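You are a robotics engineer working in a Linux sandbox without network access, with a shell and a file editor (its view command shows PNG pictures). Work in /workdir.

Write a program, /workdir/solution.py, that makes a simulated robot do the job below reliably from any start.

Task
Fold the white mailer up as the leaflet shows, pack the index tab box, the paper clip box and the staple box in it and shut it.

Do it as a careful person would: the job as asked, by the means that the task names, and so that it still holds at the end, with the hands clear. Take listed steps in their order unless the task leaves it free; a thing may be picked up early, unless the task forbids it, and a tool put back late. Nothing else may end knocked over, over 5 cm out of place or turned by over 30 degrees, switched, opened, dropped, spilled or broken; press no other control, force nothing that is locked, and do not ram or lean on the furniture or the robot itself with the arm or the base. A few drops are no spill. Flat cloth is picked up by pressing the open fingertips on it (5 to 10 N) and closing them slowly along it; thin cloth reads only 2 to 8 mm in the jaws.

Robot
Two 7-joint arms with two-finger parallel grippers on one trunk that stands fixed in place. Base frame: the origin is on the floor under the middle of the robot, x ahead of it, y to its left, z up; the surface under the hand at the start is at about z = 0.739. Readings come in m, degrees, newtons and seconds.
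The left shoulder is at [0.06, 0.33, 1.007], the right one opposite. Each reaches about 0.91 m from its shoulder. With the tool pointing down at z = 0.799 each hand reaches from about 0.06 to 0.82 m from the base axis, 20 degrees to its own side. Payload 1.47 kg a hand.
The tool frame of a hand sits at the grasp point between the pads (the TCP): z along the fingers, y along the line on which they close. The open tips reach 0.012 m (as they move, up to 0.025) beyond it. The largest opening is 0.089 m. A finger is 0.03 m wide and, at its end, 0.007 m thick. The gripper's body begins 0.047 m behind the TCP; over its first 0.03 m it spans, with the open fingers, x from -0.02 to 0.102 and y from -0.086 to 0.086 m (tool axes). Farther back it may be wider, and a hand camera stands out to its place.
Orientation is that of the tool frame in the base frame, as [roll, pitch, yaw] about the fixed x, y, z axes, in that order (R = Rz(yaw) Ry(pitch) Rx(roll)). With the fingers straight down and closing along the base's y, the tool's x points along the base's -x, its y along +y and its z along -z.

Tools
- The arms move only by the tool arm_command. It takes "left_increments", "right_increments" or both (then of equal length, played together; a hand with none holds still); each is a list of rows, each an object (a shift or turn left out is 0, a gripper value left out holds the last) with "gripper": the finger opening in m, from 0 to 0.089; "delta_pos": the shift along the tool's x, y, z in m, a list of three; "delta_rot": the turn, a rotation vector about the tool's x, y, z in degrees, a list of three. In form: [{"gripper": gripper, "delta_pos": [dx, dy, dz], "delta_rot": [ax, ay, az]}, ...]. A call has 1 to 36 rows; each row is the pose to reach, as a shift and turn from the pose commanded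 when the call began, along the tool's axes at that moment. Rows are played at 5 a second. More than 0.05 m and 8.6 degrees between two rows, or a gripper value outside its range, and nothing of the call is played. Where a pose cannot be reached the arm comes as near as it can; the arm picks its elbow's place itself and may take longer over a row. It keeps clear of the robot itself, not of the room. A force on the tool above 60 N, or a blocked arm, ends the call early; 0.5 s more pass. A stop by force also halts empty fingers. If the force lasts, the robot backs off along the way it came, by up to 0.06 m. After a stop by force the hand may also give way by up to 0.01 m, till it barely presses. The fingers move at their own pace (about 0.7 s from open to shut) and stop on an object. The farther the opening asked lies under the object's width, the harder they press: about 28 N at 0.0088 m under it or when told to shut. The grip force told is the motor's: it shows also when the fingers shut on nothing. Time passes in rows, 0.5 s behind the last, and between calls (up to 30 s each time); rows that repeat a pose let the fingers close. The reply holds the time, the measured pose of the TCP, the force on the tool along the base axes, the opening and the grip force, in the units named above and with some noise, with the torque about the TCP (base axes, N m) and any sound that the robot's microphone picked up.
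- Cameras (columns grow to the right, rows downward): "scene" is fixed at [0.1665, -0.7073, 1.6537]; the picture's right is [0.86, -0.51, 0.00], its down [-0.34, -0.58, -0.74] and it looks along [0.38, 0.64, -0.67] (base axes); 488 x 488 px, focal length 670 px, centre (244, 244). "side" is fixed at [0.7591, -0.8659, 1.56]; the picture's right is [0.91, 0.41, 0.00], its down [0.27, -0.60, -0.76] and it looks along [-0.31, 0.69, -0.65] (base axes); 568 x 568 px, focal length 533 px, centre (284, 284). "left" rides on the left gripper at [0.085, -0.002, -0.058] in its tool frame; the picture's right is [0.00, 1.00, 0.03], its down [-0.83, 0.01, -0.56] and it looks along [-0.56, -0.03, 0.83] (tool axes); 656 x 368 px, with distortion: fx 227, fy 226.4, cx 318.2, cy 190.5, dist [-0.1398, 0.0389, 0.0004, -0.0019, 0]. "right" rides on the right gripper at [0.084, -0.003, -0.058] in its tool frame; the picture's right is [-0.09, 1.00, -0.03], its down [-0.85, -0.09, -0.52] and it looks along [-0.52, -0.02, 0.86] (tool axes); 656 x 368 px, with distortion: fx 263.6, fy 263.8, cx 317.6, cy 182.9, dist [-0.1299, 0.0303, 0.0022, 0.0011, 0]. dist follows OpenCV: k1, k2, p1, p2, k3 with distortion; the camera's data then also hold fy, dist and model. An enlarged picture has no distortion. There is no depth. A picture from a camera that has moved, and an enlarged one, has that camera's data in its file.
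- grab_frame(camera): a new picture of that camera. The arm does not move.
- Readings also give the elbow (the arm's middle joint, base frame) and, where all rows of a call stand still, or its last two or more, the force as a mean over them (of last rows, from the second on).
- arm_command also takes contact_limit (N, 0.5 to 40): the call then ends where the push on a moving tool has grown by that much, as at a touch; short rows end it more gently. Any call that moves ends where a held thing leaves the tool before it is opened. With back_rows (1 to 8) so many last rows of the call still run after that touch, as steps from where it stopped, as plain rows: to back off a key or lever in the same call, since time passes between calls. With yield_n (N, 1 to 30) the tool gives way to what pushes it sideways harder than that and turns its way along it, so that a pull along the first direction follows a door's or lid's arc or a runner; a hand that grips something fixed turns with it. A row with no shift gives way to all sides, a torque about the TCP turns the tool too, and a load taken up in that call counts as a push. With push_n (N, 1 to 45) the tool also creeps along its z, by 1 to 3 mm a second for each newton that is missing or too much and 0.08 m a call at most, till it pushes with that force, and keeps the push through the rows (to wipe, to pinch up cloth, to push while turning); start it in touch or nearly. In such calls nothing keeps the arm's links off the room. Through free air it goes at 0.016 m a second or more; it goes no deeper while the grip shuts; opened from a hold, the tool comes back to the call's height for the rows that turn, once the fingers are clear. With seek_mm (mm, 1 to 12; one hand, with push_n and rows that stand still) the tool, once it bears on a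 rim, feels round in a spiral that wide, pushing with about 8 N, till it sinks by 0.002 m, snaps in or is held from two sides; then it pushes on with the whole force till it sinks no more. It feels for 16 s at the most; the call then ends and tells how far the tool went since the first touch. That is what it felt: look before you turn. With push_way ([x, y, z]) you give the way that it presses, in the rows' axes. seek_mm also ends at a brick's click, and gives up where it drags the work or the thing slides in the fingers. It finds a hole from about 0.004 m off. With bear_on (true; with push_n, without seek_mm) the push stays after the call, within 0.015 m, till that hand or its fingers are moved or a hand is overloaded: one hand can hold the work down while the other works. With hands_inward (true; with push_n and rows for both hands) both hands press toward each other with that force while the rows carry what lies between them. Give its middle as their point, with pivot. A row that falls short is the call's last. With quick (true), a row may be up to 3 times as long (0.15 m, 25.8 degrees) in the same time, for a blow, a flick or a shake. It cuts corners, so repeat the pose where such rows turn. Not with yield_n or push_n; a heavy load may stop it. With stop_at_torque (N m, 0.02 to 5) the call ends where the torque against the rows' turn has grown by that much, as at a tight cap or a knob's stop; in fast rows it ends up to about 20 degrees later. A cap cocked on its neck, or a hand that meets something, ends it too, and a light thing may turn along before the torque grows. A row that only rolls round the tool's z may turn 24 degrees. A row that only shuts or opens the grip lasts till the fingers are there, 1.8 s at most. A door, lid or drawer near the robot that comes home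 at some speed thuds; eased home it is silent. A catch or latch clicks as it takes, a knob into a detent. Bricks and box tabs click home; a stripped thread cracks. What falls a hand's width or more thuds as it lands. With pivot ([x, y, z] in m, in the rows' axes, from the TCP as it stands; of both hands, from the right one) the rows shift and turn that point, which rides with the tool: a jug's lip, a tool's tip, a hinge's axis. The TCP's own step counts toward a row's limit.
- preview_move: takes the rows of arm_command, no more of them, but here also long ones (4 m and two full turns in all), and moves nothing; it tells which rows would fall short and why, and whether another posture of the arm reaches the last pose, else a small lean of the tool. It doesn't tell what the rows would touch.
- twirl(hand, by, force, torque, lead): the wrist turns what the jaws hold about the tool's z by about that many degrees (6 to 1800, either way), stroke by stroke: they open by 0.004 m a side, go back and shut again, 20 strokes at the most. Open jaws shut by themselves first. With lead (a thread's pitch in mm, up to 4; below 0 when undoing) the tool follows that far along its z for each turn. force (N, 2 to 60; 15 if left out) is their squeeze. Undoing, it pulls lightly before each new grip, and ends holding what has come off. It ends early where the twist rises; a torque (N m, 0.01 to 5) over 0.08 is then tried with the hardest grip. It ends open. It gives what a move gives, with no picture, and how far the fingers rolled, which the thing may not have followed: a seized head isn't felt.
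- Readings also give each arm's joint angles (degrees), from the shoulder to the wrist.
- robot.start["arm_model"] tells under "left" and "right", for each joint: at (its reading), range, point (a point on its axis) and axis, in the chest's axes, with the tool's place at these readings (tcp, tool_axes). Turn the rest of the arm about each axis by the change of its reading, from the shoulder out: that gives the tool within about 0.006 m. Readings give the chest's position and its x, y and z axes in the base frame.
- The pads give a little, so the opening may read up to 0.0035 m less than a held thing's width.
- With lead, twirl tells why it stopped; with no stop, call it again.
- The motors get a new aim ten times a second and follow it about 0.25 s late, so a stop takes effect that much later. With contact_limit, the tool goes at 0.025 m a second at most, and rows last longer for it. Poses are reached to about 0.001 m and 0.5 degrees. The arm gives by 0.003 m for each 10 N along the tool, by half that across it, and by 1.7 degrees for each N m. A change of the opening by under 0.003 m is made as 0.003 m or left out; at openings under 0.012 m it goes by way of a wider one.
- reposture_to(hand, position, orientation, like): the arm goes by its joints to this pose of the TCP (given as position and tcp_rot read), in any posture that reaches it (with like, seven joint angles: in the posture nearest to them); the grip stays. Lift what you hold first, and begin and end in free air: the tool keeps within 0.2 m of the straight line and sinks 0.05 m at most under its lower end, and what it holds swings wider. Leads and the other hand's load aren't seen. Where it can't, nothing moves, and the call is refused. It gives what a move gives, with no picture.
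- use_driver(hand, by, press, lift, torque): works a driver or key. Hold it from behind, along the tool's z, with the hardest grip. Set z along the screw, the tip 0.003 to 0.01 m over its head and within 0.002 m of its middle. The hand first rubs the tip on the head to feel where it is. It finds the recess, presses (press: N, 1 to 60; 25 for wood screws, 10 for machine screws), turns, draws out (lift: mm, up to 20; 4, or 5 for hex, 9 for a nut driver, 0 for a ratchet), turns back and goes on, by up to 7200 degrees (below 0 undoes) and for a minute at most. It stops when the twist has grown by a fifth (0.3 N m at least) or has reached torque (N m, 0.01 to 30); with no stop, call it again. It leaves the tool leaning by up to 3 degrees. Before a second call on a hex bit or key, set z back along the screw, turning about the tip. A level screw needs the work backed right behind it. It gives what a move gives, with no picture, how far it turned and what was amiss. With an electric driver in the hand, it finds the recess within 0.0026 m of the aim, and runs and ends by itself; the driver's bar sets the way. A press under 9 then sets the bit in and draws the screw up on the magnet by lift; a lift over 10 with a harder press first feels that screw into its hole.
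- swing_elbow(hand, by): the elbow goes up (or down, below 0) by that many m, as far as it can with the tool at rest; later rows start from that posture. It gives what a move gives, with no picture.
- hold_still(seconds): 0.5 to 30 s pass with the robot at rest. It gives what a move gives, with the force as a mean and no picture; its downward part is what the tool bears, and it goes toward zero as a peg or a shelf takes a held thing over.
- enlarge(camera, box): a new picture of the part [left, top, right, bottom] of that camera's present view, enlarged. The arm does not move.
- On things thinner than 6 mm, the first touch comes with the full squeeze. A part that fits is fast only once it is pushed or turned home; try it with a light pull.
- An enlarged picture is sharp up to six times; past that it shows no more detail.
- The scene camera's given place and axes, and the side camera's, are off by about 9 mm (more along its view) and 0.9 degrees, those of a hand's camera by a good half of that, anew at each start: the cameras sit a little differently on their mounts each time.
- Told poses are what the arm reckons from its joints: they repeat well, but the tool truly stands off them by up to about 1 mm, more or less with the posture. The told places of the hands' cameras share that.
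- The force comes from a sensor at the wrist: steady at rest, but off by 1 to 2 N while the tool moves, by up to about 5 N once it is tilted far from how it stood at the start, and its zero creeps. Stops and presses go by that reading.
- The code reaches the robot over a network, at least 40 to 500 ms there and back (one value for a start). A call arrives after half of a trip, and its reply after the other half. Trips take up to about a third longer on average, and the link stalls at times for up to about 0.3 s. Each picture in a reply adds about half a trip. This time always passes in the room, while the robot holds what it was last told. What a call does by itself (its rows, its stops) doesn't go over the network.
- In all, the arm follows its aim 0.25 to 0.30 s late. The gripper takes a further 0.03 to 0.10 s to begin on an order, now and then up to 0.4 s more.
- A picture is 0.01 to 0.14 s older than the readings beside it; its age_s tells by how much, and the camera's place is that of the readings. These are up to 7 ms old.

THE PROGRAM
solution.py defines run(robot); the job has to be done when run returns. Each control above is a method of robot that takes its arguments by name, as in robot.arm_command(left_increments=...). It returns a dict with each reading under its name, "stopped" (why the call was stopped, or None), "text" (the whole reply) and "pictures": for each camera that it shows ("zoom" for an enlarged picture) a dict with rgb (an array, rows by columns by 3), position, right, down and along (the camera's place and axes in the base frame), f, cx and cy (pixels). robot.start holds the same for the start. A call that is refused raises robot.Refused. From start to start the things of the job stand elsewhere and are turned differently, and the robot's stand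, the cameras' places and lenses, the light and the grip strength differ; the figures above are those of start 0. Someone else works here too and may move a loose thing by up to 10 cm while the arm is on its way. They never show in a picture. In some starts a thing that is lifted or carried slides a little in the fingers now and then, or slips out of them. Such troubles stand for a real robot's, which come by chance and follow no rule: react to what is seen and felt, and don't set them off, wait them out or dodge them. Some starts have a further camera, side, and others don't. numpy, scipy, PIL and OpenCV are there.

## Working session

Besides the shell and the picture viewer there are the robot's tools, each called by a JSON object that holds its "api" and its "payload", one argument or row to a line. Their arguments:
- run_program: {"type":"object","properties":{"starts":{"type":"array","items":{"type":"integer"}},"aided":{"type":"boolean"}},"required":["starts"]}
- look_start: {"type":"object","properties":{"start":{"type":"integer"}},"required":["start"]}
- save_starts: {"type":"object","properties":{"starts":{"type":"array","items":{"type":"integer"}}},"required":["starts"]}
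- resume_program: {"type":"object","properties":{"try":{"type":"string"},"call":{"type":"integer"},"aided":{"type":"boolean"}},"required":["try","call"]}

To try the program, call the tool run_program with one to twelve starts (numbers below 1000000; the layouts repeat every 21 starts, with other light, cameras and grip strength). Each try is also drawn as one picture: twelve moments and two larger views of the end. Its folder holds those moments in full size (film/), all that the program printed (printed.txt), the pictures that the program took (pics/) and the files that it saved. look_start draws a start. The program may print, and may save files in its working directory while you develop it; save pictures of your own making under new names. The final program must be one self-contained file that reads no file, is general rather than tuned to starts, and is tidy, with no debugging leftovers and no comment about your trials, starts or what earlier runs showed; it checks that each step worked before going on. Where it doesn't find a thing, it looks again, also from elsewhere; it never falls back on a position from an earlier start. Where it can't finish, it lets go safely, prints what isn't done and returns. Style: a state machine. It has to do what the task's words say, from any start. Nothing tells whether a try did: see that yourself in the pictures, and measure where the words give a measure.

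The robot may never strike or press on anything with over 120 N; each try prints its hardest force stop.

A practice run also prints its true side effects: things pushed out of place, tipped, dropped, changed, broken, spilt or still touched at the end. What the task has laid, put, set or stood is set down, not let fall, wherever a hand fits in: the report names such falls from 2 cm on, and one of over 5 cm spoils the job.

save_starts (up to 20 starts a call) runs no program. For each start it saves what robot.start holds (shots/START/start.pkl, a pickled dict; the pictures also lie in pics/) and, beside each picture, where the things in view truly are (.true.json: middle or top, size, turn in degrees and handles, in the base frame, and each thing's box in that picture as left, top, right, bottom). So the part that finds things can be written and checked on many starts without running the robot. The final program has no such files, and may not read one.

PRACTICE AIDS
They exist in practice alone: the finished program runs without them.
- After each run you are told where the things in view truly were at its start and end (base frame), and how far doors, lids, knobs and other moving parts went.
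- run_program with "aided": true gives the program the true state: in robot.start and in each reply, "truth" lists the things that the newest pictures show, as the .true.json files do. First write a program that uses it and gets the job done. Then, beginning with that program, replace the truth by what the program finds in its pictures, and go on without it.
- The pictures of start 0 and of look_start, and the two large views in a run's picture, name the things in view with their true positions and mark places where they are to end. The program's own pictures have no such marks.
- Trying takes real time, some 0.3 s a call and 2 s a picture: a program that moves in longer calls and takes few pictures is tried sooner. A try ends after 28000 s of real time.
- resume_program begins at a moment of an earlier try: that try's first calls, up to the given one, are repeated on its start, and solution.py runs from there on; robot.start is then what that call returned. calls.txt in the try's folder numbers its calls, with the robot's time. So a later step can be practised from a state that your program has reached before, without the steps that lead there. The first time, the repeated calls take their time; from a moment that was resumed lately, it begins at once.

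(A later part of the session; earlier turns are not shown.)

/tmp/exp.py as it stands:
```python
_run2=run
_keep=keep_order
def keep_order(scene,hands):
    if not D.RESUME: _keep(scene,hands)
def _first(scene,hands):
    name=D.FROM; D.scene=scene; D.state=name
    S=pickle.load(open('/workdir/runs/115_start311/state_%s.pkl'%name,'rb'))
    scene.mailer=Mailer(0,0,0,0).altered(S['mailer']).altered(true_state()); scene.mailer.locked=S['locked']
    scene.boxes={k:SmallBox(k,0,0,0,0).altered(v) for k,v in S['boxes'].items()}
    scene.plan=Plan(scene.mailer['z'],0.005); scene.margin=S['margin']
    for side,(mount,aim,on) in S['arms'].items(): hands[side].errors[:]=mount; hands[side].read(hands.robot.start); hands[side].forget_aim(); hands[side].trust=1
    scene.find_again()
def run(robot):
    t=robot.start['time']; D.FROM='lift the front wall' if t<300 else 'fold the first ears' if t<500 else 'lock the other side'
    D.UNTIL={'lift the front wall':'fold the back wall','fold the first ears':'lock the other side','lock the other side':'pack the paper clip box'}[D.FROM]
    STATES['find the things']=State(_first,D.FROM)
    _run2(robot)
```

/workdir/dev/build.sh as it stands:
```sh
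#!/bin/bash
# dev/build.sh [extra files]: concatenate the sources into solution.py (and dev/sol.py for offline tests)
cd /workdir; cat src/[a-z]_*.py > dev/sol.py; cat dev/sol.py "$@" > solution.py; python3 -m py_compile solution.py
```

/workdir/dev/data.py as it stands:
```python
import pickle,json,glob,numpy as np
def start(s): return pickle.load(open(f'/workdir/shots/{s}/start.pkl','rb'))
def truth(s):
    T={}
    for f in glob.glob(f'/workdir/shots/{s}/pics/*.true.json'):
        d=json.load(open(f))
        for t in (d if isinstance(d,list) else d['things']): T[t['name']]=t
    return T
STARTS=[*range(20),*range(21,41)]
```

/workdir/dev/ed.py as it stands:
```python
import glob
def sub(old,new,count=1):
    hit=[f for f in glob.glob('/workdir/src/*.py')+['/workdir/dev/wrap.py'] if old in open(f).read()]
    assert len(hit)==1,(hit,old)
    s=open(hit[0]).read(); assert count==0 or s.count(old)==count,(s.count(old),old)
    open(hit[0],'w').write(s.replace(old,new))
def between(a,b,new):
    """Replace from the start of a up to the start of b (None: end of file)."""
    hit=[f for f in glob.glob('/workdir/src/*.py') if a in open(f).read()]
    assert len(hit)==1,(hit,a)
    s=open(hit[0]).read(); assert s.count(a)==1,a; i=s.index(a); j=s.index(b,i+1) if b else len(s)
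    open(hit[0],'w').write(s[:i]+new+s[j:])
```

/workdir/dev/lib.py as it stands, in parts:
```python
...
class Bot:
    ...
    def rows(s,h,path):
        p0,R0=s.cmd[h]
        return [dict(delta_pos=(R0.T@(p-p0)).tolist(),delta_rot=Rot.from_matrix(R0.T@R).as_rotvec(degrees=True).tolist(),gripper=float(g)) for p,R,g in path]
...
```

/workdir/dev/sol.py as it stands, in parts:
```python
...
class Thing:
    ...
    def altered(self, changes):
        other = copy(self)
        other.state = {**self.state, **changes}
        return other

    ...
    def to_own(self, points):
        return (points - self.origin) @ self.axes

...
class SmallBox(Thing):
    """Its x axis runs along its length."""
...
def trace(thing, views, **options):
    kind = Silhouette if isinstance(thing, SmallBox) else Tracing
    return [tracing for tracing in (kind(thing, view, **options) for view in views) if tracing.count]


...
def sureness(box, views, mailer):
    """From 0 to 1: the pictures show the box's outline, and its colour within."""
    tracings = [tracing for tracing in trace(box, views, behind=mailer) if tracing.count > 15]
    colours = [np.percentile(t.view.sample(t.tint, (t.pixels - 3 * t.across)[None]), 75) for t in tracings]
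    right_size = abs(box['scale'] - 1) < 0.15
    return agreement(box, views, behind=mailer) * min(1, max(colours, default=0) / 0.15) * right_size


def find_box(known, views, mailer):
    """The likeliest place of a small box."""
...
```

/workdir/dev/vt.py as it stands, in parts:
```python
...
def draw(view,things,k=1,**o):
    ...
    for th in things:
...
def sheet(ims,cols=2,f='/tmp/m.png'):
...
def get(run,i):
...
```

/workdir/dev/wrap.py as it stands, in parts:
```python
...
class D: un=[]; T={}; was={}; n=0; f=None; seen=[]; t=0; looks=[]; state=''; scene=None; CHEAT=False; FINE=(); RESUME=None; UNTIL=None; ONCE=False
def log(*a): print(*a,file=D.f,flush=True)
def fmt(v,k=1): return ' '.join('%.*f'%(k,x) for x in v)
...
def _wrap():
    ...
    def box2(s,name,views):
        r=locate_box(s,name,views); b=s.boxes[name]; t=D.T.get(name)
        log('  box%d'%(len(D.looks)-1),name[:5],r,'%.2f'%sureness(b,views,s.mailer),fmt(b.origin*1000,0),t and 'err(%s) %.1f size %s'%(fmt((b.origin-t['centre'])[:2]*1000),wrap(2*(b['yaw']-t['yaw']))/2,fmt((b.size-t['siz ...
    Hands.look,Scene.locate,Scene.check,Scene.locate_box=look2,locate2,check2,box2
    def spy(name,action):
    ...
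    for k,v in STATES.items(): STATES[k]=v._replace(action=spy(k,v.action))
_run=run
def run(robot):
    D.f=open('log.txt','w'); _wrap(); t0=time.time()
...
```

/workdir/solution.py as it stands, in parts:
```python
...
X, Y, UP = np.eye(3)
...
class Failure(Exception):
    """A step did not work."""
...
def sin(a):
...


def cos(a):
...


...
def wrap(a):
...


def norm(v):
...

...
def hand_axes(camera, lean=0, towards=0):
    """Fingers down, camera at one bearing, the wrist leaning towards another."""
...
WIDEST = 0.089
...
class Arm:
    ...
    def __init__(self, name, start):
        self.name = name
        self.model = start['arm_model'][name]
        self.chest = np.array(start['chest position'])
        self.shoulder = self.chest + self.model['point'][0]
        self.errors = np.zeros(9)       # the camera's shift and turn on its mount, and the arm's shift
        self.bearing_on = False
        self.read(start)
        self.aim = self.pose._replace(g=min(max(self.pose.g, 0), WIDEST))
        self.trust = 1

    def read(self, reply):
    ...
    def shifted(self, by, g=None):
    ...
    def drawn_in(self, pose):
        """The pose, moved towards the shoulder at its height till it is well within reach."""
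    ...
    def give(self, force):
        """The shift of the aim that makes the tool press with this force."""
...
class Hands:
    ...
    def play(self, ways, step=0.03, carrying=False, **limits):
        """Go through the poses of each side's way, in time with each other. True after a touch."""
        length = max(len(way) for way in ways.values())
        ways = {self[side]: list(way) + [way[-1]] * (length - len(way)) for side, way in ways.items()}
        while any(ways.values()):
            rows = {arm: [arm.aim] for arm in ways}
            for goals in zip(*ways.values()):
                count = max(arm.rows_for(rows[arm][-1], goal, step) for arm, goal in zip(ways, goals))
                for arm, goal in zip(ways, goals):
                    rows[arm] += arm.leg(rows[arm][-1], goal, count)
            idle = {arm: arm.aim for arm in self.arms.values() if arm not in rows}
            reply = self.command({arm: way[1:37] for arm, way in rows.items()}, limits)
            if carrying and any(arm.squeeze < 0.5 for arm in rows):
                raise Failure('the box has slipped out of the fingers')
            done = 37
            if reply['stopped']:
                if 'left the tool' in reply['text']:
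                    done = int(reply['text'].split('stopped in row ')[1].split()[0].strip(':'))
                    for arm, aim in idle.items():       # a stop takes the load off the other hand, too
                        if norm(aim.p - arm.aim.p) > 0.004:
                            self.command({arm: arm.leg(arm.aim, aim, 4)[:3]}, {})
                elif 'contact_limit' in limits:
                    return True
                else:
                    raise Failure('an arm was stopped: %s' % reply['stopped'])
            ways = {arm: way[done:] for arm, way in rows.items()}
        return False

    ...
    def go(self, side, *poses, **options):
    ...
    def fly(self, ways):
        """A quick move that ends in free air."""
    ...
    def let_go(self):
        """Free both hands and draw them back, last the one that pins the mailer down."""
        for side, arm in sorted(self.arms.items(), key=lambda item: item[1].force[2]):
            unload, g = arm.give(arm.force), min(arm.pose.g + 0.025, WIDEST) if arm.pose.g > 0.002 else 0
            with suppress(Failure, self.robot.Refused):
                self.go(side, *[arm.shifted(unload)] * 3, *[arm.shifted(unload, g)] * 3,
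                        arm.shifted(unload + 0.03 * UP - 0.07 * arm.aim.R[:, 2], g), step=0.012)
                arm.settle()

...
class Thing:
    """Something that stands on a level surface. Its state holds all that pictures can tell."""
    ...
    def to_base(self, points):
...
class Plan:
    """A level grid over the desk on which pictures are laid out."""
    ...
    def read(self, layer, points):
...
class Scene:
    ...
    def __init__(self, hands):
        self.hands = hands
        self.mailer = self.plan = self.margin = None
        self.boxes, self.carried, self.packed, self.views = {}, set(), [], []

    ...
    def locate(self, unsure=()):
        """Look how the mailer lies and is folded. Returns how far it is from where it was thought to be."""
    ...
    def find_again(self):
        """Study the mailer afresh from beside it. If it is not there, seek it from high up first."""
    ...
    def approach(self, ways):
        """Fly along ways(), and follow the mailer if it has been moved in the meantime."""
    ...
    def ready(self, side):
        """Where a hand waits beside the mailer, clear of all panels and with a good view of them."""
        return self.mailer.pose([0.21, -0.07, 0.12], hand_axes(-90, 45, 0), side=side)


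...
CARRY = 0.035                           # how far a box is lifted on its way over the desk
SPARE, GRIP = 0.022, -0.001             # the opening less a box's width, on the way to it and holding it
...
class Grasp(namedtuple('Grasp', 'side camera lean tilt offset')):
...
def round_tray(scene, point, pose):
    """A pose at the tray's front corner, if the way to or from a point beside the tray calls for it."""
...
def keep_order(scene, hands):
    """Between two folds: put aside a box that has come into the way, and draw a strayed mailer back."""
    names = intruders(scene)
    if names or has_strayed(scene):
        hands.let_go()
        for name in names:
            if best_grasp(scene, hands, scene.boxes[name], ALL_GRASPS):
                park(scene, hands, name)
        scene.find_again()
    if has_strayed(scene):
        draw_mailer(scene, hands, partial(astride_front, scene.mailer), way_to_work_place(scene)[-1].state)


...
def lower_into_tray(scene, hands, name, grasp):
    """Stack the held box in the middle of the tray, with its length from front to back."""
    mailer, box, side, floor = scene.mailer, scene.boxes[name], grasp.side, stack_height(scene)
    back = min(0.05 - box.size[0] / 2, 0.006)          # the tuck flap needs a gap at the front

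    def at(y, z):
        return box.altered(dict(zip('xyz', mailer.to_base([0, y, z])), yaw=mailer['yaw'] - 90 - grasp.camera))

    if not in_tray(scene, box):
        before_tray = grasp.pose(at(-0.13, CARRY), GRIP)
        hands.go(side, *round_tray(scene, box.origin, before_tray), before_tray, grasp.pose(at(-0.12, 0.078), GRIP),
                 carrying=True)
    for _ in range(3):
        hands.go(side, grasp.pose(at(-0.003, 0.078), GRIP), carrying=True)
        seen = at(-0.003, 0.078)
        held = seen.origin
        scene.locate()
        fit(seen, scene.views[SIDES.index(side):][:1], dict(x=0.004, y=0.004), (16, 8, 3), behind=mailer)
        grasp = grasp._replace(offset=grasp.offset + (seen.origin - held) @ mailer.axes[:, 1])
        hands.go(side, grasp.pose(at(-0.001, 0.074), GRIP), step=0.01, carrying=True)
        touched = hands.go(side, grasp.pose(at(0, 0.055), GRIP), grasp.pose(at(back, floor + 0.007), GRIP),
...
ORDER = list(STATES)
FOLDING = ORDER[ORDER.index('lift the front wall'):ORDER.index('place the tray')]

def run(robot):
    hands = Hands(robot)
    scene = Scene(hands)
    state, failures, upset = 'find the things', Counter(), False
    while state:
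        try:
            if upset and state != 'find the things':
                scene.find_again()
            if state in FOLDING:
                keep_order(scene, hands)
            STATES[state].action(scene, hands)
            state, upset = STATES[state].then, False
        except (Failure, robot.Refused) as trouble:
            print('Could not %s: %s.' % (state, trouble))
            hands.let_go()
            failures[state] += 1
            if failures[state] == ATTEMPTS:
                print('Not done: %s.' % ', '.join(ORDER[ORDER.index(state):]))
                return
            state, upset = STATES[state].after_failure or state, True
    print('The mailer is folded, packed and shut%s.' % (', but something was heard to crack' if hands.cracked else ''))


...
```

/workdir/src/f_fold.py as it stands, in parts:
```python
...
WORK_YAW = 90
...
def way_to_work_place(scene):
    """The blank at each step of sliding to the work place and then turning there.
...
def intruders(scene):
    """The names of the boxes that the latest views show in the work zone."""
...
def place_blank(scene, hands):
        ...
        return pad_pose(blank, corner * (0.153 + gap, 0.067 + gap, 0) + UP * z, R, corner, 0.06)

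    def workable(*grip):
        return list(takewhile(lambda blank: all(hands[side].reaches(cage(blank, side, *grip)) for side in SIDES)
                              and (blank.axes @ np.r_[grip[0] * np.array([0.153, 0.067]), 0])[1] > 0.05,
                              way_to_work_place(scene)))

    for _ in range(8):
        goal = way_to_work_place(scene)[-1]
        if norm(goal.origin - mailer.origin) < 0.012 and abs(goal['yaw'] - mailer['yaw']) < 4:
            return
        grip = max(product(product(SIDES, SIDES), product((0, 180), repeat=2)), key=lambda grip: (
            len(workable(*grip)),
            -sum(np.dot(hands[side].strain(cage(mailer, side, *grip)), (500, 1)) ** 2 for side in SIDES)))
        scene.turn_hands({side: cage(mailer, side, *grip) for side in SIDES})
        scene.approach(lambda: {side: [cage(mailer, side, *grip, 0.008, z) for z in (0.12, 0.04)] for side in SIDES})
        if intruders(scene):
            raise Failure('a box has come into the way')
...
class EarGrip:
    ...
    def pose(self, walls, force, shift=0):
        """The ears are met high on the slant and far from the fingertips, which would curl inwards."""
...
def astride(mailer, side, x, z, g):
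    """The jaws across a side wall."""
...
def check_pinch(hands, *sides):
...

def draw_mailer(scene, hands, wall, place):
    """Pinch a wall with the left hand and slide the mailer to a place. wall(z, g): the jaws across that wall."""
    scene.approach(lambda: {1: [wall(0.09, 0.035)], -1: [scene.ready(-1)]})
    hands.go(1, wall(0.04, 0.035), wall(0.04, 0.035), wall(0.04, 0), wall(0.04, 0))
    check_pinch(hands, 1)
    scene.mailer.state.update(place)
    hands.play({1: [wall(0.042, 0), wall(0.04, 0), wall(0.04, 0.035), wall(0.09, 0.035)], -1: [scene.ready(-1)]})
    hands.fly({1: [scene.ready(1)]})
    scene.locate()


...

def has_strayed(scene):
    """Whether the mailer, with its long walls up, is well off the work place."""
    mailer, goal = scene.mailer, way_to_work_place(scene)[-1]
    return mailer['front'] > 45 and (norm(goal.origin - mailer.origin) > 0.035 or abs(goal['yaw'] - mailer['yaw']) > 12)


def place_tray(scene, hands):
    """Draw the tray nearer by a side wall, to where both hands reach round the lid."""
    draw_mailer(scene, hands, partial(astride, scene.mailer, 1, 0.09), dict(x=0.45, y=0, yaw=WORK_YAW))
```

```bash
cd /workdir && sed -n '1,/^== lock the other/p' runs/116_start311/log.txt | cut -c1-200; cat > /tmp/t.py <<'EOF'
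from vt import *
ims=[]
for i in range(4):
    V,m,t,L=get('116_start311',i)
    T=L['T']['index tab box']; tb=SmallBox('index tab box',*T['centre'][:2],m['z'],T['yaw']).altered(dict(scale=T['size'][0]/.09))
    b=find_box(SmallBox('index tab box',0,0,0,0).altered(L['boxes']['index tab box']),V,t)
    print(i,t.to_own(tb.origin),T['yaw']-t['yaw'],'true',round(sureness(tb,V,t),2),[x.count for x in trace(tb,V,behind=t)],'found',b.origin-tb.origin,b['yaw'],b['scale'],round(sureness(b,V,t),2))
    if i in(0,3): ims+=[draw(v,[tb],behind=t) for v in V]
sheet(ims)
EOF
dev/py /tmp/t.py
```

```text
== find the things call 0 t=759
#1 t=760 turn_hands L(223.8 -45.4 264.4) F(-0 -0 -0) R(-243.2 109.9 261.6) F(-0 -0 -0)  | x=598 y=19 yaw=113 r+=94 be-=69 o+=90 fe+=90 i+=85 be+=90 fe-=80 ind(502 -121 747 y151 t0) pap(576 343 747 y-5
#2 t=762 unwind L(213.6 -72.1 263.0) F(0 -0 0)  |
#3 t=763 unwind L(213.7 -72.0 262.8) F(-0 0 0)  |
#4 t=765 unwind R(-261.2 91.0 262.6) F(-1 -0 -1)  |
#5 t=766 unwind R(-261.4 92.5 263.2) F(0 -0 -1)  |
#6 t=769 study L(211.2 -71.0 148.4) F(-0 0 -0) R(-229.6 -8.4 173.1) F(-1 0 -0) right SHORT: row 4 (row 4: the arm is stretched; short by 0.038 m and 0.0 degrees) |
  look0 0.83 err(-0.7 -0.0 0.0) 
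  box0 index False -0.04 685 -352 738 err(183.2 -230.8) -61.2 size -1.2 -0.5 -1.0
  box0 paper True 0.87 575 343 738 err(-0.7 -0.4) 0.4 size -2.7 -1.4 0.0
  box0 stapl False 0.00 680 -500 738 err(0.3 -0.3) 0.1 size -0.2 0.2 0.0
#9 t=778 let_go R(-231.3 -8.0 176.3) F(-1 0 -1) right SHORT: row 7 (row 7: the arm is stretched; short by 0.008 m and 0.0 degrees) |
#10 t=782 let_go L(260.6 -71.2 227.2) F(0 -0 -1)  |
#11 t=784 rise L(260.0 -70.9 262.9) F(0 0 0) R(-216.7 60.0 262.0) F(0 0 -1)  |
#12 t=786 turn_hands L(261.8 -71.0 262.3) F(-0 -0 -0) R(-250.7 84.9 262.7) F(-0 0 -0)  |
#13 t=788 unwind L(214.8 -72.1 262.8) F(0 0 -0)  |
#14 t=790 unwind L(214.0 -71.5 263.2) F(0 0 -0)  |
#15 t=792 unwind R(-261.1 92.3 262.4) F(-0 0 -0)  |
#16 t=793 unwind R(-260.9 92.1 263.3) F(-0 -0 -0)  |
#17 t=795 study L(210.8 -69.8 148.3) F(-0 -0 0) R(-228.1 -10.8 169.0) F(-0 0 -1) right SHORT: row 4 (row 4: the arm is stretched; short by 0.034 m and 0.0 degrees) |
  look1 0.82 err(-0.5 0.6 0.0) 
#20 t=801 approach L(185.5 -68.3 139.0) F(-0 -0 0) o34.7 R(-225.6 -13.8 165.2) F(-0 0 -0) right SHORT: row 2 (row 2: the arm is stretched; short by 0.007 m and 0.0 degrees) |
  look2 0.83 err(-0.2 0.5 -0.0) 
#23 t=806 draw_mailer L(48.4 -57.1 44.3) F(1 -0 7) o28.9/20  | y=-2 yaw=101 front=89 back=88
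#24 t=808 draw_mailer L(74.5 -81.8 44.1) F(0 -0 0) o29.3/19 R(-190.3 -124.3 144.9) F(0 -0 -1) stopped in row 3 (left hand): the held thing left the tool | x=581 y=-20 ind(493 -124 747 y148 t0)
#25 t=811 draw_mailer L(50.4 -55.5 89.8) F(-0 -0 -0) o35.1 R(-209.4 -69.2 120.1) F(0 -0 -0)  | x=548 y=-42 front=91 ind(463 -129 747 y135 t0)
#26 t=814 draw_mailer L(210.5 -69.5 120.4) F(-0 -0 -0)  |
  look3 0.82 err(-0.6 0.5 0.3) fe-=72/80
== lock the other side call 28 t=814
0 [-0.09  0.14  0.  ] 38.0 true 0.76 [np.int64(16)] found [0.01 0.01 0.  ] 138.1945658336343 0.9520934225984864 0.46
1 [-0.09  0.14  0.  ] 38.0 true 0.0 [np.int64(15)] found [0.   0.01 0.  ] 136.9764144060017 1.0459790176311048 0.52
2 [-0.09  0.14  0.  ] 38.0 true 0.0 [np.int64(13)] found [0.03 0.01 0.  ] 59.990043190832516 1.0410907859071794 0.43
3 [-0.07  0.1   0.  ] 33.0 true 0.0 [np.int64(9)] found [0.16 0.15 0.  ] 102.71436047373994 1.0448258232670926 0.04
```

View /tmp/m.png

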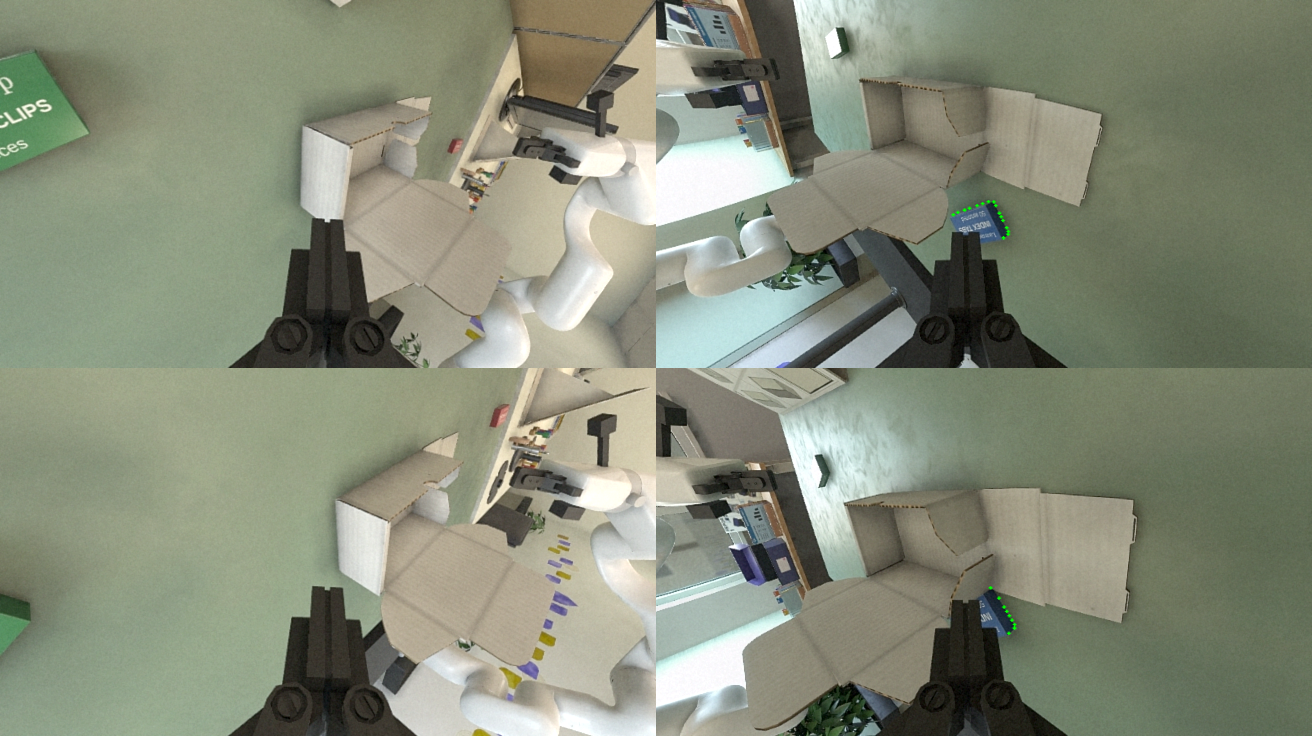

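```bash
cd /workdir && grep -h SHORT runs/10[89]_*/log.txt runs/11[025]_*/log.txt | cut -c1-230 | head -20; grep -n "round_tray" src/*.py; cat src/h_lid.py
```

```text
src/g_pack.py:71:def round_tray(scene, point, pose):
src/g_pack.py:211:        hands.go(side, *round_tray(scene, box.origin, before_tray), before_tray, grasp.pose(at(-0.12, 0.078), GRIP),


# ---------------------------------------------------------------- the lid

HALF_SHUT = 42                          # the wings are in the tray and the tuck flap still swings free


def on_lid(lid, x, along, under=0):
    """A point by the lid, which leans forward by this angle."""
    return (0, 0.055, 0.067) + rot(X, lid) @ (x, -under, along)


def on_tuck(lid, tuck, x, along, over=0):
    return on_lid(lid, x, 0.1038 + along * cos(tuck) + over * sin(tuck), along * sin(tuck) - over * cos(tuck))


def wing_pose(mailer, side, lid, wing, g, up=0, out=0):
    point = on_lid(lid, 0.0825 + 0.036 * cos(wing) + out, 0.066 + up, 0.036 * sin(wing))
    return mailer.pose(point, rot(X, lid) @ hand_axes(-wing), g, side=side)


def saddle(mailer, lid, tuck, on=0.055, out=0.042, gap=0, x=0.01):
    """Open jaws astride the tuck flap's crease: one fingertip on the lid, the other on the flap."""
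    a, b = on_lid(lid, x, on, -BOARD / 2), on_tuck(lid, tuck, x, out, BOARD / 2)
    R = rot(X, bearing(((b - a)[2], (a - b)[1])) - 90) @ hand_axes(0)
    return mailer.pose((a + b) / 2 - R[:, 2] * gap, R, min(norm(b - a), WIDEST))


def fold_wings(scene, hands):
    """Pinch both wings, turn them in and lead them into the tray with the lid half shut."""
    mailer = scene.mailer

    def both(*keys):
        return {side: [wing_pose(mailer, side, lid, max(wing, mailer['wing', side]), *more)
                       for lid, wing, *more in keys] for side in SIDES}

    scene.turn_hands({side: mailer.pose([0.2, -0.08, 0], hand_axes(-90), side=side) for side in SIDES})
    scene.approach(lambda: {side: [scene.ready(side)] for side in SIDES})
    start = mailer['lid'] + mailer['back'] - 90
    if start > 36 or mailer['tuck'] > 20:
        return
    hands.fly({side: [mailer.pose([0.15, -0.03, 0.19], hand_axes(-60), 0.04, side=side), *way]
               for side, way in both((start, 0, 0.04, 0.045)).items()})
    hands.play(both((start, 0, 0.04, 0.02), (start, 0, 0.04), (start, 0, 0), (start, 0, 0)))
    check_pinch(hands, *SIDES)
    hands.play(both(*((start, wing, 0) for wing in np.linspace(8, 97, 12))))
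    hands.play(both(*((lid, 97, 0) for lid in np.linspace(start, HALF_SHUT + 1, 8))))
    mailer.state.update({'back': 91, 'lid': HALF_SHUT, ('wing', 1): 90, ('wing', -1): 90})


def tucked(mailer):
    _, y, z = on_tuck(mailer['lid'], mailer['tuck'], 0, 0.06)
    return y > -0.062 and z < 0.06


def fold_tuck(scene, hands):
    """Fold the tuck flap with the right hand and pass it to the left. One holds the mailer throughout."""
    mailer = scene.mailer

    def off_wing(side):
        hands.go(side, *(wing_pose(mailer, side, HALF_SHUT, 92, *key)
                         for key in ((0,), (0.016,), (0.016, 0.035), (0.016, 0.04, 0.08))))

    def pinch(lid, tuck, g, x=0.058):
        R = rot(X, min(lid + tuck, 122)) @ hand_axes(180, 90, 0)
        return mailer.pose(on_tuck(lid, tuck, x, 0.034), R, g, side=-1)

    if tucked(mailer):
        return
    by_wings = hands[1].pinches()
    if by_wings:
        off_wing(-1)
    else:
        hold_wall(scene, hands, 1, 30)
    lid, start = mailer['lid'], max(mailer['tuck'], 0)
    g = 0.05 - 0.03 * sin(start)
    hands.fly({-1: [pinch(lid, start, g, x) for x in (0.16, 0.1 if by_wings else 0.115)]})
    scene.locate()
    hands.go(-1, *(pinch(lid, start, opening) for opening in (g, 0, 0)))
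    check_pinch(hands, -1)
    if by_wings:
        off_wing(1)
    else:
        hands.go(-1, *(pinch(angle, start, 0) for angle in np.linspace(lid, HALF_SHUT, 6)))
        hands.lift_off(1)
    astride_crease = partial(saddle, mailer, HALF_SHUT, out=0.036)
    hands.fly({1: [mailer.pose([0.17, -0.02, 0.18], hand_axes(-45)), astride_crease(start, gap=0.04, x=0.08),
                   astride_crease(start, gap=0.015)]})
    hands.go(1, astride_crease(start))
    mailer.state.update(lid=HALF_SHUT, tuck=72)
    mailer.lock({('wing', side): 88.5 for side in SIDES})
    angles = np.linspace(start + 8, 80, 11)
    hands.play({1: [astride_crease(tuck - 8) for tuck in angles], -1: [pinch(HALF_SHUT, tuck, 0) for tuck in angles]})
    hands.go(1, saddle(mailer, HALF_SHUT, 80))
    hands.go(-1, pinch(HALF_SHUT, 80, 0.014))
    hands.go(-1, pinch(HALF_SHUT, 80, 0.014, 0.1))
    hands.fly({-1: [on_wall(mailer, -1, 0.03, 0.03)._replace(g=0.014)]})


def tuck_in(scene, hands):
    """Lead the tuck flap in behind the front wall, and the lid on till it stays down."""
    mailer = scene.mailer

    def on_top(lid, gap=0):
        return pad_pose(mailer, on_lid(lid, 0.01, 0.06, -BOARD / 2) + UP * gap, hand_axes(0, 20, -90), Y, 0.07)

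    hold_wall(scene, hands, -1, 32)
    if tucked(mailer):
        return
    hands.go(1, *(saddle(mailer, *key) for key in ((44, 88), (46, 96), (48, 104), (50, 111))), step=0.012)
    mailer.state.update(lid=48, tuck=110)
    scene.locate()
    hands.go(1, *(saddle(mailer, *key) for key in (
        (50, 111), (54, 112, 0.057), (58, 112, 0.059, 0.04), (62, 111, 0.06, 0.037), (68, 106, 0.06, 0.031),
        (71, 102, 0.06, 0.028), (74, 98, 0.06, 0.025))))
    hands.go(1, *map(on_top, (78, 82, 86)))
    hands.fly({1: [on_top(86, 0.025), on_top(86, 0.09)]})
    mailer.state.update(lid=80, tuck=98)
    scene.locate(['lid'])
    if not tucked(mailer):
        raise Failure('it stays outside the front wall')


def press_lid(scene, hands):
    mailer = scene.mailer

    def finger(lid, gap, x=0):
        return fingertip(mailer, on_lid(lid, x, 0.085, -BOARD / 2 - gap), rot(X, lid) @ Y, hand_axes(0))

    hands.fly({1: [finger(mailer['lid'], gap) for gap in (0.05, 0.045, 0.04, 0.02)]})
    hands.go(1, *(finger(lid, -0.002) for lid in np.linspace(min(mailer['lid'], 85), 90, 6)))
    hands.go(1, finger(90, -0.009), step=0.002)
    hands.go(1, finger(90, 0), finger(90, 0.05, 0.05))
    hands.lift_off(-1)
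    hands.fly({side: [scene.ready(side)] for side in SIDES})
    mailer.state.update(tuck=90)
    scene.check({'lid': (90, 85, 100)})
```

```bash
cd /workdir && cat > /tmp/e.py <<'EOF'
from ed import *
s=open('/workdir/src/f_fold.py').read()
i=s.index('def draw_mailer(')
s=s[:i]+'''def has_strayed(scene):
    """Whether the mailer, with its long walls up, is well off its work place."""
    mailer, place = scene.mailer, scene.work_place
    far = norm(place.origin - mailer.origin) > 0.035 or abs(wrap(place['yaw'] - mailer['yaw'])) > 12
    return far and mailer['front'] > 45


def draw_mailer(scene, hands):
    """Slide the mailer to its work place by the finished side wall, or else by the front wall."""
    mailer = scene.mailer

    def wall(z, g):
        if ('inner', 1) in mailer.locked:
            return astride(mailer, 1, 0.09, z, g)
        front = mailer['front']
        return mailer.pose([0.04, -0.054 - z * cos(front), z * sin(front)], hand_axes(180, 90 - front, -90), g)

    scene.approach(lambda: {1: [wall(0.09, 0.035)], -1: [scene.ready(-1)]})
    hands.go(1, wall(0.04, 0.035), wall(0.04, 0.035), wall(0.04, 0), wall(0.04, 0))
    check_pinch(hands, 1)
    mailer.state.update({key: scene.work_place[key] for key in ('x', 'y', 'yaw')})
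    hands.play({1: [wall(0.042, 0), wall(0.04, 0), wall(0.04, 0.035), wall(0.09, 0.035)], -1: [scene.ready(-1)]})
    hands.fly({1: [scene.ready(1)]})
    scene.locate()


def place_tray(scene, hands):
    """Draw the tray nearer, to where both hands reach round the lid."""
    scene.work_place = Thing(0.45, 0, scene.mailer['z'], WORK_YAW)
    draw_mailer(scene, hands)
'''
open('/workdir/src/f_fold.py','w').write(s)
sub('''        goal = way_to_work_place(scene)[-1]
        if norm''','''        goal = scene.work_place = way_to_work_place(scene)[-1]
        if norm''')
sub("self.mailer = self.plan = self.margin = None","self.mailer = self.work_place = self.plan = self.margin = None")
sub('''    """Between two folds: put aside a box that has come into the way, and draw a strayed mailer back."""
    names = intruders(scene)
''','''    """Between two steps: put aside a box that has come into the way of the folding, and draw a strayed mailer back."""
    names = [] if ('inner', -1) in scene.mailer.locked else intruders(scene)
''')
sub("draw_mailer(scene, hands, partial(astride_front, scene.mailer), way_to_work_place(scene)[-1].state)","draw_mailer(scene, hands)")
sub("FOLDING = ORDER[ORDER.index('lift the front wall'):ORDER.index('place the tray')]","WHILE_OPEN = ORDER[ORDER.index('lift the front wall'):ORDER.index('fold the wings')]")
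sub("if state in FOLDING:","if state in WHILE_OPEN:")
sub("return self.mailer.pose([0.21, -0.07, 0.12], hand_axes(-90, 45, 0), side=side)","return self.hands[side].drawn_in(self.mailer.pose([0.21, -0.07, 0.12], hand_axes(-90, 45, 0), side=side))")
# the way round the tray
sub('''def round_tray(scene, point, pose):
    """A pose at the tray's front corner, if the way to or from a point beside the tray calls for it."""
    x, y, _ = scene.mailer.to_own(point)
    if scene.mailer['back'] < 45 or y < -0.15:
        return []
    return [pose._replace(p=np.r_[scene.mailer.to_base([np.sign(x) * 0.27, -0.16, 0])[:2], pose.p[2]])]
''','''def round_tray(scene, side, goal):
    """A hand's way to a pose before the tray, from wherever it is beside or behind it."""
    mailer, arm = scene.mailer, scene.hands[side]
    x, y, _ = mailer.to_own(arm.aim.p)
    out = 0.27 * (side if abs(x) < 0.1 else np.sign(x))
    aside = [arm.shifted(mailer.axes @ X * (out - x))] if abs(x) < 0.25 and y > -0.05 else []
    corner = [goal._replace(p=np.r_[mailer.to_base([out, -0.16, 0])[:2], goal.p[2]])] if y > -0.15 else []
    return aside + corner + [goal]
''')
sub('''        before_tray = grasp.pose(at(-0.13, CARRY), GRIP)
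        hands.go(side, *round_tray(scene, box.origin, before_tray), before_tray, grasp.pose(at(-0.12, 0.078), GRIP),
                 carrying=True)
''','''        way = round_tray(scene, side, grasp.pose(at(-0.13, CARRY), GRIP))
        hands.go(side, *way, grasp.pose(at(-0.12, 0.078), GRIP), carrying=True)
''')
# a load is set down before letting go; a row that falls short ends the call
sub("        self.bearing_on = False\n","        self.bearing_on = self.laden = False\n")
sub('''            if carrying and any(arm.squeeze < 0.5 for arm in rows):
                raise Failure('the box has slipped out of the fingers')
''','''            for arm, way in rows.items():
                arm.laden = carrying and arm.squeeze >= 0.5
                if carrying and not arm.laden:
                    raise Failure('the box has slipped out of the fingers')
                if 'out of reach' in reply['text'] and norm(way[:37][-1].p - arm.pose.p) > 0.02:
                    raise Failure('a hand did not get to its place')
''')
sub('''        """Free both hands and draw them back, last the one that pins the mailer down."""
        for side, arm in sorted(self.arms.items(), key=lambda item: item[1].force[2]):
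            unload, g = arm.give(arm.force), min(arm.pose.g + 0.025, WIDEST) if arm.pose.g > 0.002 else 0
            with suppress(Failure, self.robot.Refused):
''','''        """Set down what is carried, free both hands and draw them back, last the one that pins the mailer down."""
        for side, arm in sorted(self.arms.items(), key=lambda item: item[1].force[2]):
            with suppress(Failure, self.robot.Refused):
                if arm.laden:
                    self.go(side, arm.shifted(-UP * 0.09), step=0.003, contact_limit=4)
                unload, g = arm.give(arm.force), min(arm.pose.g + 0.025, WIDEST) if arm.pose.g > 0.002 else 0
''')
EOF
dev/py /tmp/e.py
python3 - <<'EOF'
s=open('/workdir/dev/wrap.py').read()
s=s.replace("scene.plan=Plan(scene.mailer['z'],0.005); scene.margin=S['margin']\n","scene.plan=Plan(scene.mailer['z'],0.005); scene.margin=S['margin']; scene.work_place=scene.mailer.altered({})\n")
s=s.replace("_run=run\n","_keep0=keep_order\ndef keep_order(scene,hands):\n    if not D.RESUME: _keep0(scene,hands)\n_run=run\n")
s=s.replace("        log('  box%d'%","        if r or traceback.extract_stack()[-2].name!='intruders': log('  box%d'%")
s=s.replace("fmt((b.size-t['size'])*1000))); return r","fmt((b.size-t['size'])*1000)))\n        return r")
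open('/workdir/dev/wrap.py','w').write(s)
s=open('/tmp/exp.py').read()
s=s.replace("_keep=keep_order\ndef keep_order(scene,hands):\n    if not D.RESUME: _keep(scene,hands)\n","").replace("    scene.find_again()\n","    scene.work_place=way_to_work_place(scene)[-1]\n    scene.find_again()\n")
open('/tmp/exp.py','w').write(s)
EOF
dev/build.sh; awk 'length>120' solution.py; dev/build.sh dev/wrap.py /tmp/exp.py; grep -n "def box2" -A4 dev/wrap.py | cut -c1-150
```

```text
71:    def box2(s,name,views):
72-        r=locate_box(s,name,views); b=s.boxes[name]; t=D.T.get(name)
73-        if r or traceback.extract_stack()[-2].name!='intruders': log('  box%d'%(len(D.looks)-1),name[:5],r,'%.2f'%sureness(b,views,s.mailer),fmt(b.
74-        return r
75-    Hands.look,Scene.locate,Scene.check,Scene.locate_box=look2,locate2,check2,box2
```

{"api": "resume_program", "payload": {
  "try": "114_start311",
  "call": 424,
  "aided": true
}}

```text
start 311: the program ran to its end; ended at 1061 s after 169 calls; force stops 0; side effects: none; picture: runs/117_start311/film.png
truly, at the start (base frame, m): white mailer middle [0.504, -0.1, 0.74], turned 166.0 degrees; index tab box middle [0.686, -0.351, 0.747], turned -90.0 degrees; white mailer inside top [0.503, -0.104, 0.741], turned 166.0 degrees; paper clip box middle [0.576, 0.343, 0.747], turned -55.0 degrees; staple box middle [0.801, -0.145, 0.746], turned 131.0 degrees; white mailer left lid wing middle [0.567, -0.292, 0.74], turned to 0.0 degrees (shut 90.0, open 0.0); white mailer lid middle [0.464, -0.267, 0.74], turned to -0.0 degrees (shut 90.0, open 0.0); white mailer left back ear middle [0.595, -0.21, 0.74], turned to 0.0 degrees (shut 90.0, open 0.0); white mailer back wall middle [0.484, -0.185, 0.74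], turned to -0.0 degrees (shut 90.0, open 0.0); white mailer tuck flap middle [0.445, -0.346, 0.74], turned to -0.0 degrees (shut 90.0, open 0.0); white mailer right front ear middle [0.414, 0.009, 0.74], turned to -0.0 degrees (shut 90.0, open 0.0); white mailer left outer wall middle [0.627, -0.13, 0.74], turned to -0.0 degrees (shut 90.0, open 0.0); white mailer front wall middle [0.525, -0.017, 0.74], turned to 0.0 degrees (shut 90.0, open 0.0); white mailer right lid wing middle [0.361, -0.242, 0.74], turned to 0.0 degrees (shut 90.0, open 0.0); white mailer left wall top middle [0.662, -0.139, 0.74], turned to 0.0 degrees (shut 90.0, open 0.0); white mailer right back ear middle [0.374, -0.156, 0.74], turned to 0.0 degrees (shut 90.0, open 0.0)
truly, at the end (base frame, m): white mailer middle [0.451, 0.0, 0.74], turned 90.0 degrees; index tab box middle [0.449, 0.0, 0.75], turned -180.0 degrees; white mailer inside top [0.447, 0.0, 0.741], turned 90.0 degrees; paper clip box middle [0.576, 0.343, 0.747], turned -55.0 degrees; staple box middle [0.68, -0.5, 0.746], turned 102.0 degrees; white mailer front wall middle [0.505, 0.001, 0.772], turned to 89.5 degrees (shut 90.0, open 0.0); white mailer tuck flap middle [0.392, 0.0, 0.938], turned to -1.4 degrees (shut 90.0, open 0.0); white mailer lid middle [0.395, 0.0, 0.857], turned to -1.0 degrees (shut 90.0, open 0.0); white mailer right wall top middle [0.45, 0.091, 0.805], turned to 92.5 degrees (shut 90.0, open 0.0); white mailer left wall top middle [0.451, -0.09, 0.805], turned to 93.8 degrees (shut 90.0, open 0.0); white mailer left front ear middle [0.482, -0.089, 0.771], turned to 89.5 degrees (shut 90.0, open 0.0); white mailer right inner wall middle [0.45, 0.087, 0.773], turned to 86.8 degrees (shut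 90.0, open 0.0); white mailer left inner wall middle [0.451, -0.086, 0.773], turned to 85.6 degrees (shut 90.0, open 0.0); white mailer right lid wing middle [0.394, 0.106, 0.857], turned to 1.2 degrees (shut 90.0, open 0.0); white mailer left lid wing middle [0.395, -0.106, 0.857], turned to -1.3 degrees (shut 90.0, open 0.0); white mailer left outer wall middle [0.451, -0.093, 0.773], turned to 89.6 degrees (shut 90.0, open 0.0)
truly, parts that move: white mailer left lid wing turns from 90 (shut) to 0 (open) degrees: 0 at the start, -1.3 to 0 on the way, -1.3 at the end; white mailer lid turns from 90 (shut) to 0 (open) degrees: -0 at the start, -8.5 to -0 on the way, -1 at the end; white mailer left back ear turns from 90 (shut) to 0 (open) degrees: 0 at the start, 0 to 92.3 on the way, 89.5 at the end; white mailer back wall turns from 90 (shut) to 0 (open) degrees: -0 at the start, -0 to 89.4 on the way, 89.4 at the end; white mailer tuck flap turns from 90 (shut) to 0 (open) degrees: -0 at the start, -1.6 to -0 on the way, -1.4 at the end; white mailer right front ear turns from 90 (shut) to 0 (open) degrees: -0 at the start, -0 to 90 on the way, 89.5 at the end; white mailer left outer wall turns from 90 (shut) to 0 (open) degrees: -0 at the start, -0 to 90.5 on the way, 89.6 at the end; white mailer front wall turns from 90 (shut) to 0 (open) degrees: 0 at the start, 0 to 89.5 on the way, 89.5 at the end
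```

{"api": "resume_program", "payload": {
  "try": "114_start311",
  "call": 150,
  "aided": true
}}

```text
start 311: the program ran to its end; ended at 415 s after 107 calls; force stops 0; side effects: starter box left side is still touched; starter box left roll is still touched; picture: runs/118_start311/film.png
truly, at the start (base frame, m): white mailer middle [0.504, -0.1, 0.74], turned 166.0 degrees; index tab box middle [0.686, -0.351, 0.747], turned -90.0 degrees; white mailer inside top [0.503, -0.104, 0.741], turned 166.0 degrees; paper clip box middle [0.576, 0.343, 0.747], turned -55.0 degrees; staple box middle [0.801, -0.145, 0.746], turned 131.0 degrees; white mailer left lid wing middle [0.567, -0.292, 0.74], turned to 0.0 degrees (shut 90.0, open 0.0); white mailer lid middle [0.464, -0.267, 0.74], turned to -0.0 degrees (shut 90.0, open 0.0); white mailer left back ear middle [0.595, -0.21, 0.74], turned to 0.0 degrees (shut 90.0, open 0.0); white mailer back wall middle [0.484, -0.185, 0.74], turned to -0.0 degrees (shut 90.0, open 0.0); white mailer tuck flap middle [0.445, -0.346, 0.74], turned to -0.0 degrees (shut 90.0, open 0.0); white mailer right front ear middle [0.414, 0.009, 0.74], turned to -0.0 degrees (shut 90.0, open 0.0); white mailer left outer wall middle [0.627, -0.13, 0.74], turned to -0.0 degrees (shut 90.0, open 0.0); white mailer front wall middle [0.525, -0.017, 0.74], turned to 0.0 degrees (shut 90.0, open 0.0); white mailer right lid wing middle [0.361, -0.242, 0.74], turned to 0.0 degrees (shut 90.0, open 0.0); white mailer left wall top middle [0.662, -0.139, 0.74], turned to 0.0 degrees (shut 90.0, open 0.0); white mailer right back ear middle [0.374, -0.156, 0.74], turned to 0.0 degrees (shut 90.0, open 0.0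)
truly, at the end (base frame, m): white mailer middle [0.529, -0.009, 0.74], turned 92.0 degrees; index tab box middle [0.362, -0.29, 0.747], turned 168.0 degrees; white mailer inside top [0.525, -0.009, 0.741], turned 92.0 degrees; paper clip box middle [0.576, 0.343, 0.747], turned -55.0 degrees; staple box middle [0.68, -0.5, 0.746], turned 102.0 degrees; white mailer left wall top middle [0.535, -0.171, 0.74], turned to 0.5 degrees (shut 90.0, open 0.0); white mailer left inner wall middle [0.536, -0.206, 0.74], turned to -0.0 degrees (shut 90.0, open 0.0); white mailer left outer wall middle [0.533, -0.135, 0.74], turned to -0.1 degrees (shut 90.0, open 0.0); white mailer left back ear middle [0.448, -0.126, 0.746], turned to 0.0 degrees (shut 90.0, open 0.0); white mailer left front ear middle [0.616, -0.12, 0.752], turned to 0.0 degrees (shut 90.0, open 0.0); white mailer right inner wall middle [0.523, 0.188, 0.74], turned to 0.0 degrees (shut 90.0, open 0.0); white mailer right wall top middle [0.524, 0.153, 0.74], turned to 0.0 degrees (shut 90.0, open 0.0); white mailer right front ear middle [0.608, 0.107, 0.752], turned to 0.6 degrees (shut 90.0, open 0.0); white mailer left lid wing middle [0.365, -0.12, 0.769], turned to 1.4 degrees (shut 90.0, open 0.0); white mailer front wall middle [0.613, -0.007, 0.752], turned to 22.2 degrees (shut 90.0, open 0.0); white mailer right outer wall middle [0.525, 0.117, 0.74], turned to 0.1 degrees (shut 90.0, open 0.0)
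truly, parts that move: white mailer left lid wing turns from 90 (shut) to 0 (open) degrees: 0 at the start, 0 to 3.4 on the way, 1.4 at the end; white mailer lid turns from 90 (shut) to 0 (open) degrees: -0 at the start, -0 to 27.2 on the way, 8.5 at the end; white mailer left back ear turns from 90 (shut) to 0 (open) degrees: 0 at the start, 0 to 0.1 on the way, 0 at the end; white mailer back wall turns from 90 (shut) to 0 (open) degrees: -0 at the start, -0 to 36.5 on the way, 10.4 at the end; white mailer tuck flap turns from 90 (shut) to 0 (open) degrees: -0 at the start, -0 to -0 on the way, 0 at the end; white mailer right front ear turns from 90 (shut) to 0 (open) degrees: -0 at the start, -0 to 0.8 on the way, 0.6 at the end; white mailer left outer wall turns from 90 (shut) to 0 (open) degrees: -0 at the start, -0.1 to 0.1 on the way, -0.1 at the end; white mailer front wall turns from 90 (shut) to 0 (open) degrees: 0 at the start, 0 to 50 on the way, 22.2 at the end
```

{"api": "resume_program", "payload": {
  "try": "114_start311",
  "call": 251,
  "aided": true
}}

```text
start 311: the program ran to its end; ended at 790 s after 178 calls; force stops 0; side effects: none; picture: runs/119_start311/film.png
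truly, at the start (base frame, m): white mailer middle [0.504, -0.1, 0.74], turned 166.0 degrees; index tab box middle [0.686, -0.351, 0.747], turned -90.0 degrees; white mailer inside top [0.503, -0.104, 0.741], turned 166.0 degrees; paper clip box middle [0.576, 0.343, 0.747], turned -55.0 degrees; staple box middle [0.801, -0.145, 0.746], turned 131.0 degrees; white mailer left lid wing middle [0.567, -0.292, 0.74], turned to 0.0 degrees (shut 90.0, open 0.0); white mailer lid middle [0.464, -0.267, 0.74], turned to -0.0 degrees (shut 90.0, open 0.0); white mailer left back ear middle [0.595, -0.21, 0.74], turned to 0.0 degrees (shut 90.0, open 0.0); white mailer back wall middle [0.484, -0.185, 0.74], turned to -0.0 degrees (shut 90.0, open 0.0); white mailer tuck flap middle [0.445, -0.346, 0.74], turned to -0.0 degrees (shut 90.0, open 0.0); white mailer right front ear middle [0.414, 0.009, 0.74], turned to -0.0 degrees (shut 90.0, open 0.0); white mailer left outer wall middle [0.627, -0.13, 0.74], turned to -0.0 degrees (shut 90.0, open 0.0); white mailer front wall middle [0.525, -0.017, 0.74], turned to 0.0 degrees (shut 90.0, open 0.0); white mailer right lid wing middle [0.361, -0.242, 0.74], turned to 0.0 degrees (shut 90.0, open 0.0); white mailer left wall top middle [0.662, -0.139, 0.74], turned to 0.0 degrees (shut 90.0, open 0.0); white mailer right back ear middle [0.374, -0.156, 0.74], turned to 0.0 degrees (shut 90.0, open 0.0)
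truly, at the end (base frame, m): white mailer middle [0.529, -0.006, 0.74], turned 88.0 degrees; index tab box middle [0.423, -0.078, 0.747], turned 179.0 degrees; white mailer inside top [0.525, -0.006, 0.741], turned 88.0 degrees; paper clip box middle [0.576, 0.343, 0.747], turned -55.0 degrees; staple box middle [0.68, -0.5, 0.746], turned 102.0 degrees; white mailer right wall top middle [0.533, 0.084, 0.805], turned to 93.4 degrees (shut 90.0, open 0.0); white mailer right lid wing middle [0.483, 0.102, 0.857], turned to 1.1 degrees (shut 90.0, open 0.0); white mailer left lid wing middle [0.475, -0.11, 0.857], turned to 0.2 degrees (shut 90.0, open 0.0); white mailer right inner wall middle [0.533, 0.08, 0.773], turned to 85.9 degrees (shut 90.0, open 0.0); white mailer right outer wall middle [0.533, 0.088, 0.773], turned to 89.6 degrees (shut 90.0, open 0.0); white mailer right front ear middle [0.564, 0.083, 0.771], turned to 89.5 degrees (shut 90.0, open 0.0); white mailer right back ear middle [0.502, 0.085, 0.772], turned to 89.5 degrees (shut 90.0, open 0.0); white mailer left front ear middle [0.557, -0.1, 0.771], turned to 83.3 degrees (shut 90.0, open 0.0); white mailer left back ear middle [0.495, -0.098, 0.772], turned to 82.1 degrees (shut 90.0, open 0.0); white mailer left wall top middle [0.523, -0.168, 0.74], turned to 0.3 degrees (shut 90.0, open 0.0); white mailer left outer wall middle [0.525, -0.132, 0.74], turned to 0.1 degrees (shut 90.0, open 0.0)
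truly, parts that move: white mailer left lid wing turns from 90 (shut) to 0 (open) degrees: 0 at the start, -1.4 to 4.4 on the way, 0.2 at the end; white mailer lid turns from 90 (shut) to 0 (open) degrees: -0 at the start, -0 to 23.5 on the way, 8.2 at the end; white mailer left back ear turns from 90 (shut) to 0 (open) degrees: 0 at the start, -20.7 to 169.3 on the way, 82.1 at the end; white mailer back wall turns from 90 (shut) to 0 (open) degrees: -0 at the start, -0 to 145.3 on the way, 87.5 at the end; white mailer tuck flap turns from 90 (shut) to 0 (open) degrees: -0 at the start, -0 to -0 on the way, 0 at the end; white mailer right front ear turns from 90 (shut) to 0 (open) degrees: -0 at the start, -18.1 to 172 on the way, 89.5 at the end; white mailer left outer wall turns from 90 (shut) to 0 (open) degrees: -0 at the start, -0.1 to 0.6 on the way, 0.1 at the end; white mailer front wall turns from 90 (shut) to 0 (open) degrees: 0 at the start, 0 to 144.7 on the way, 88.4 at the end
Could not fold the first ears: the panel ('back ear', -1) stands at 1 degrees.
```

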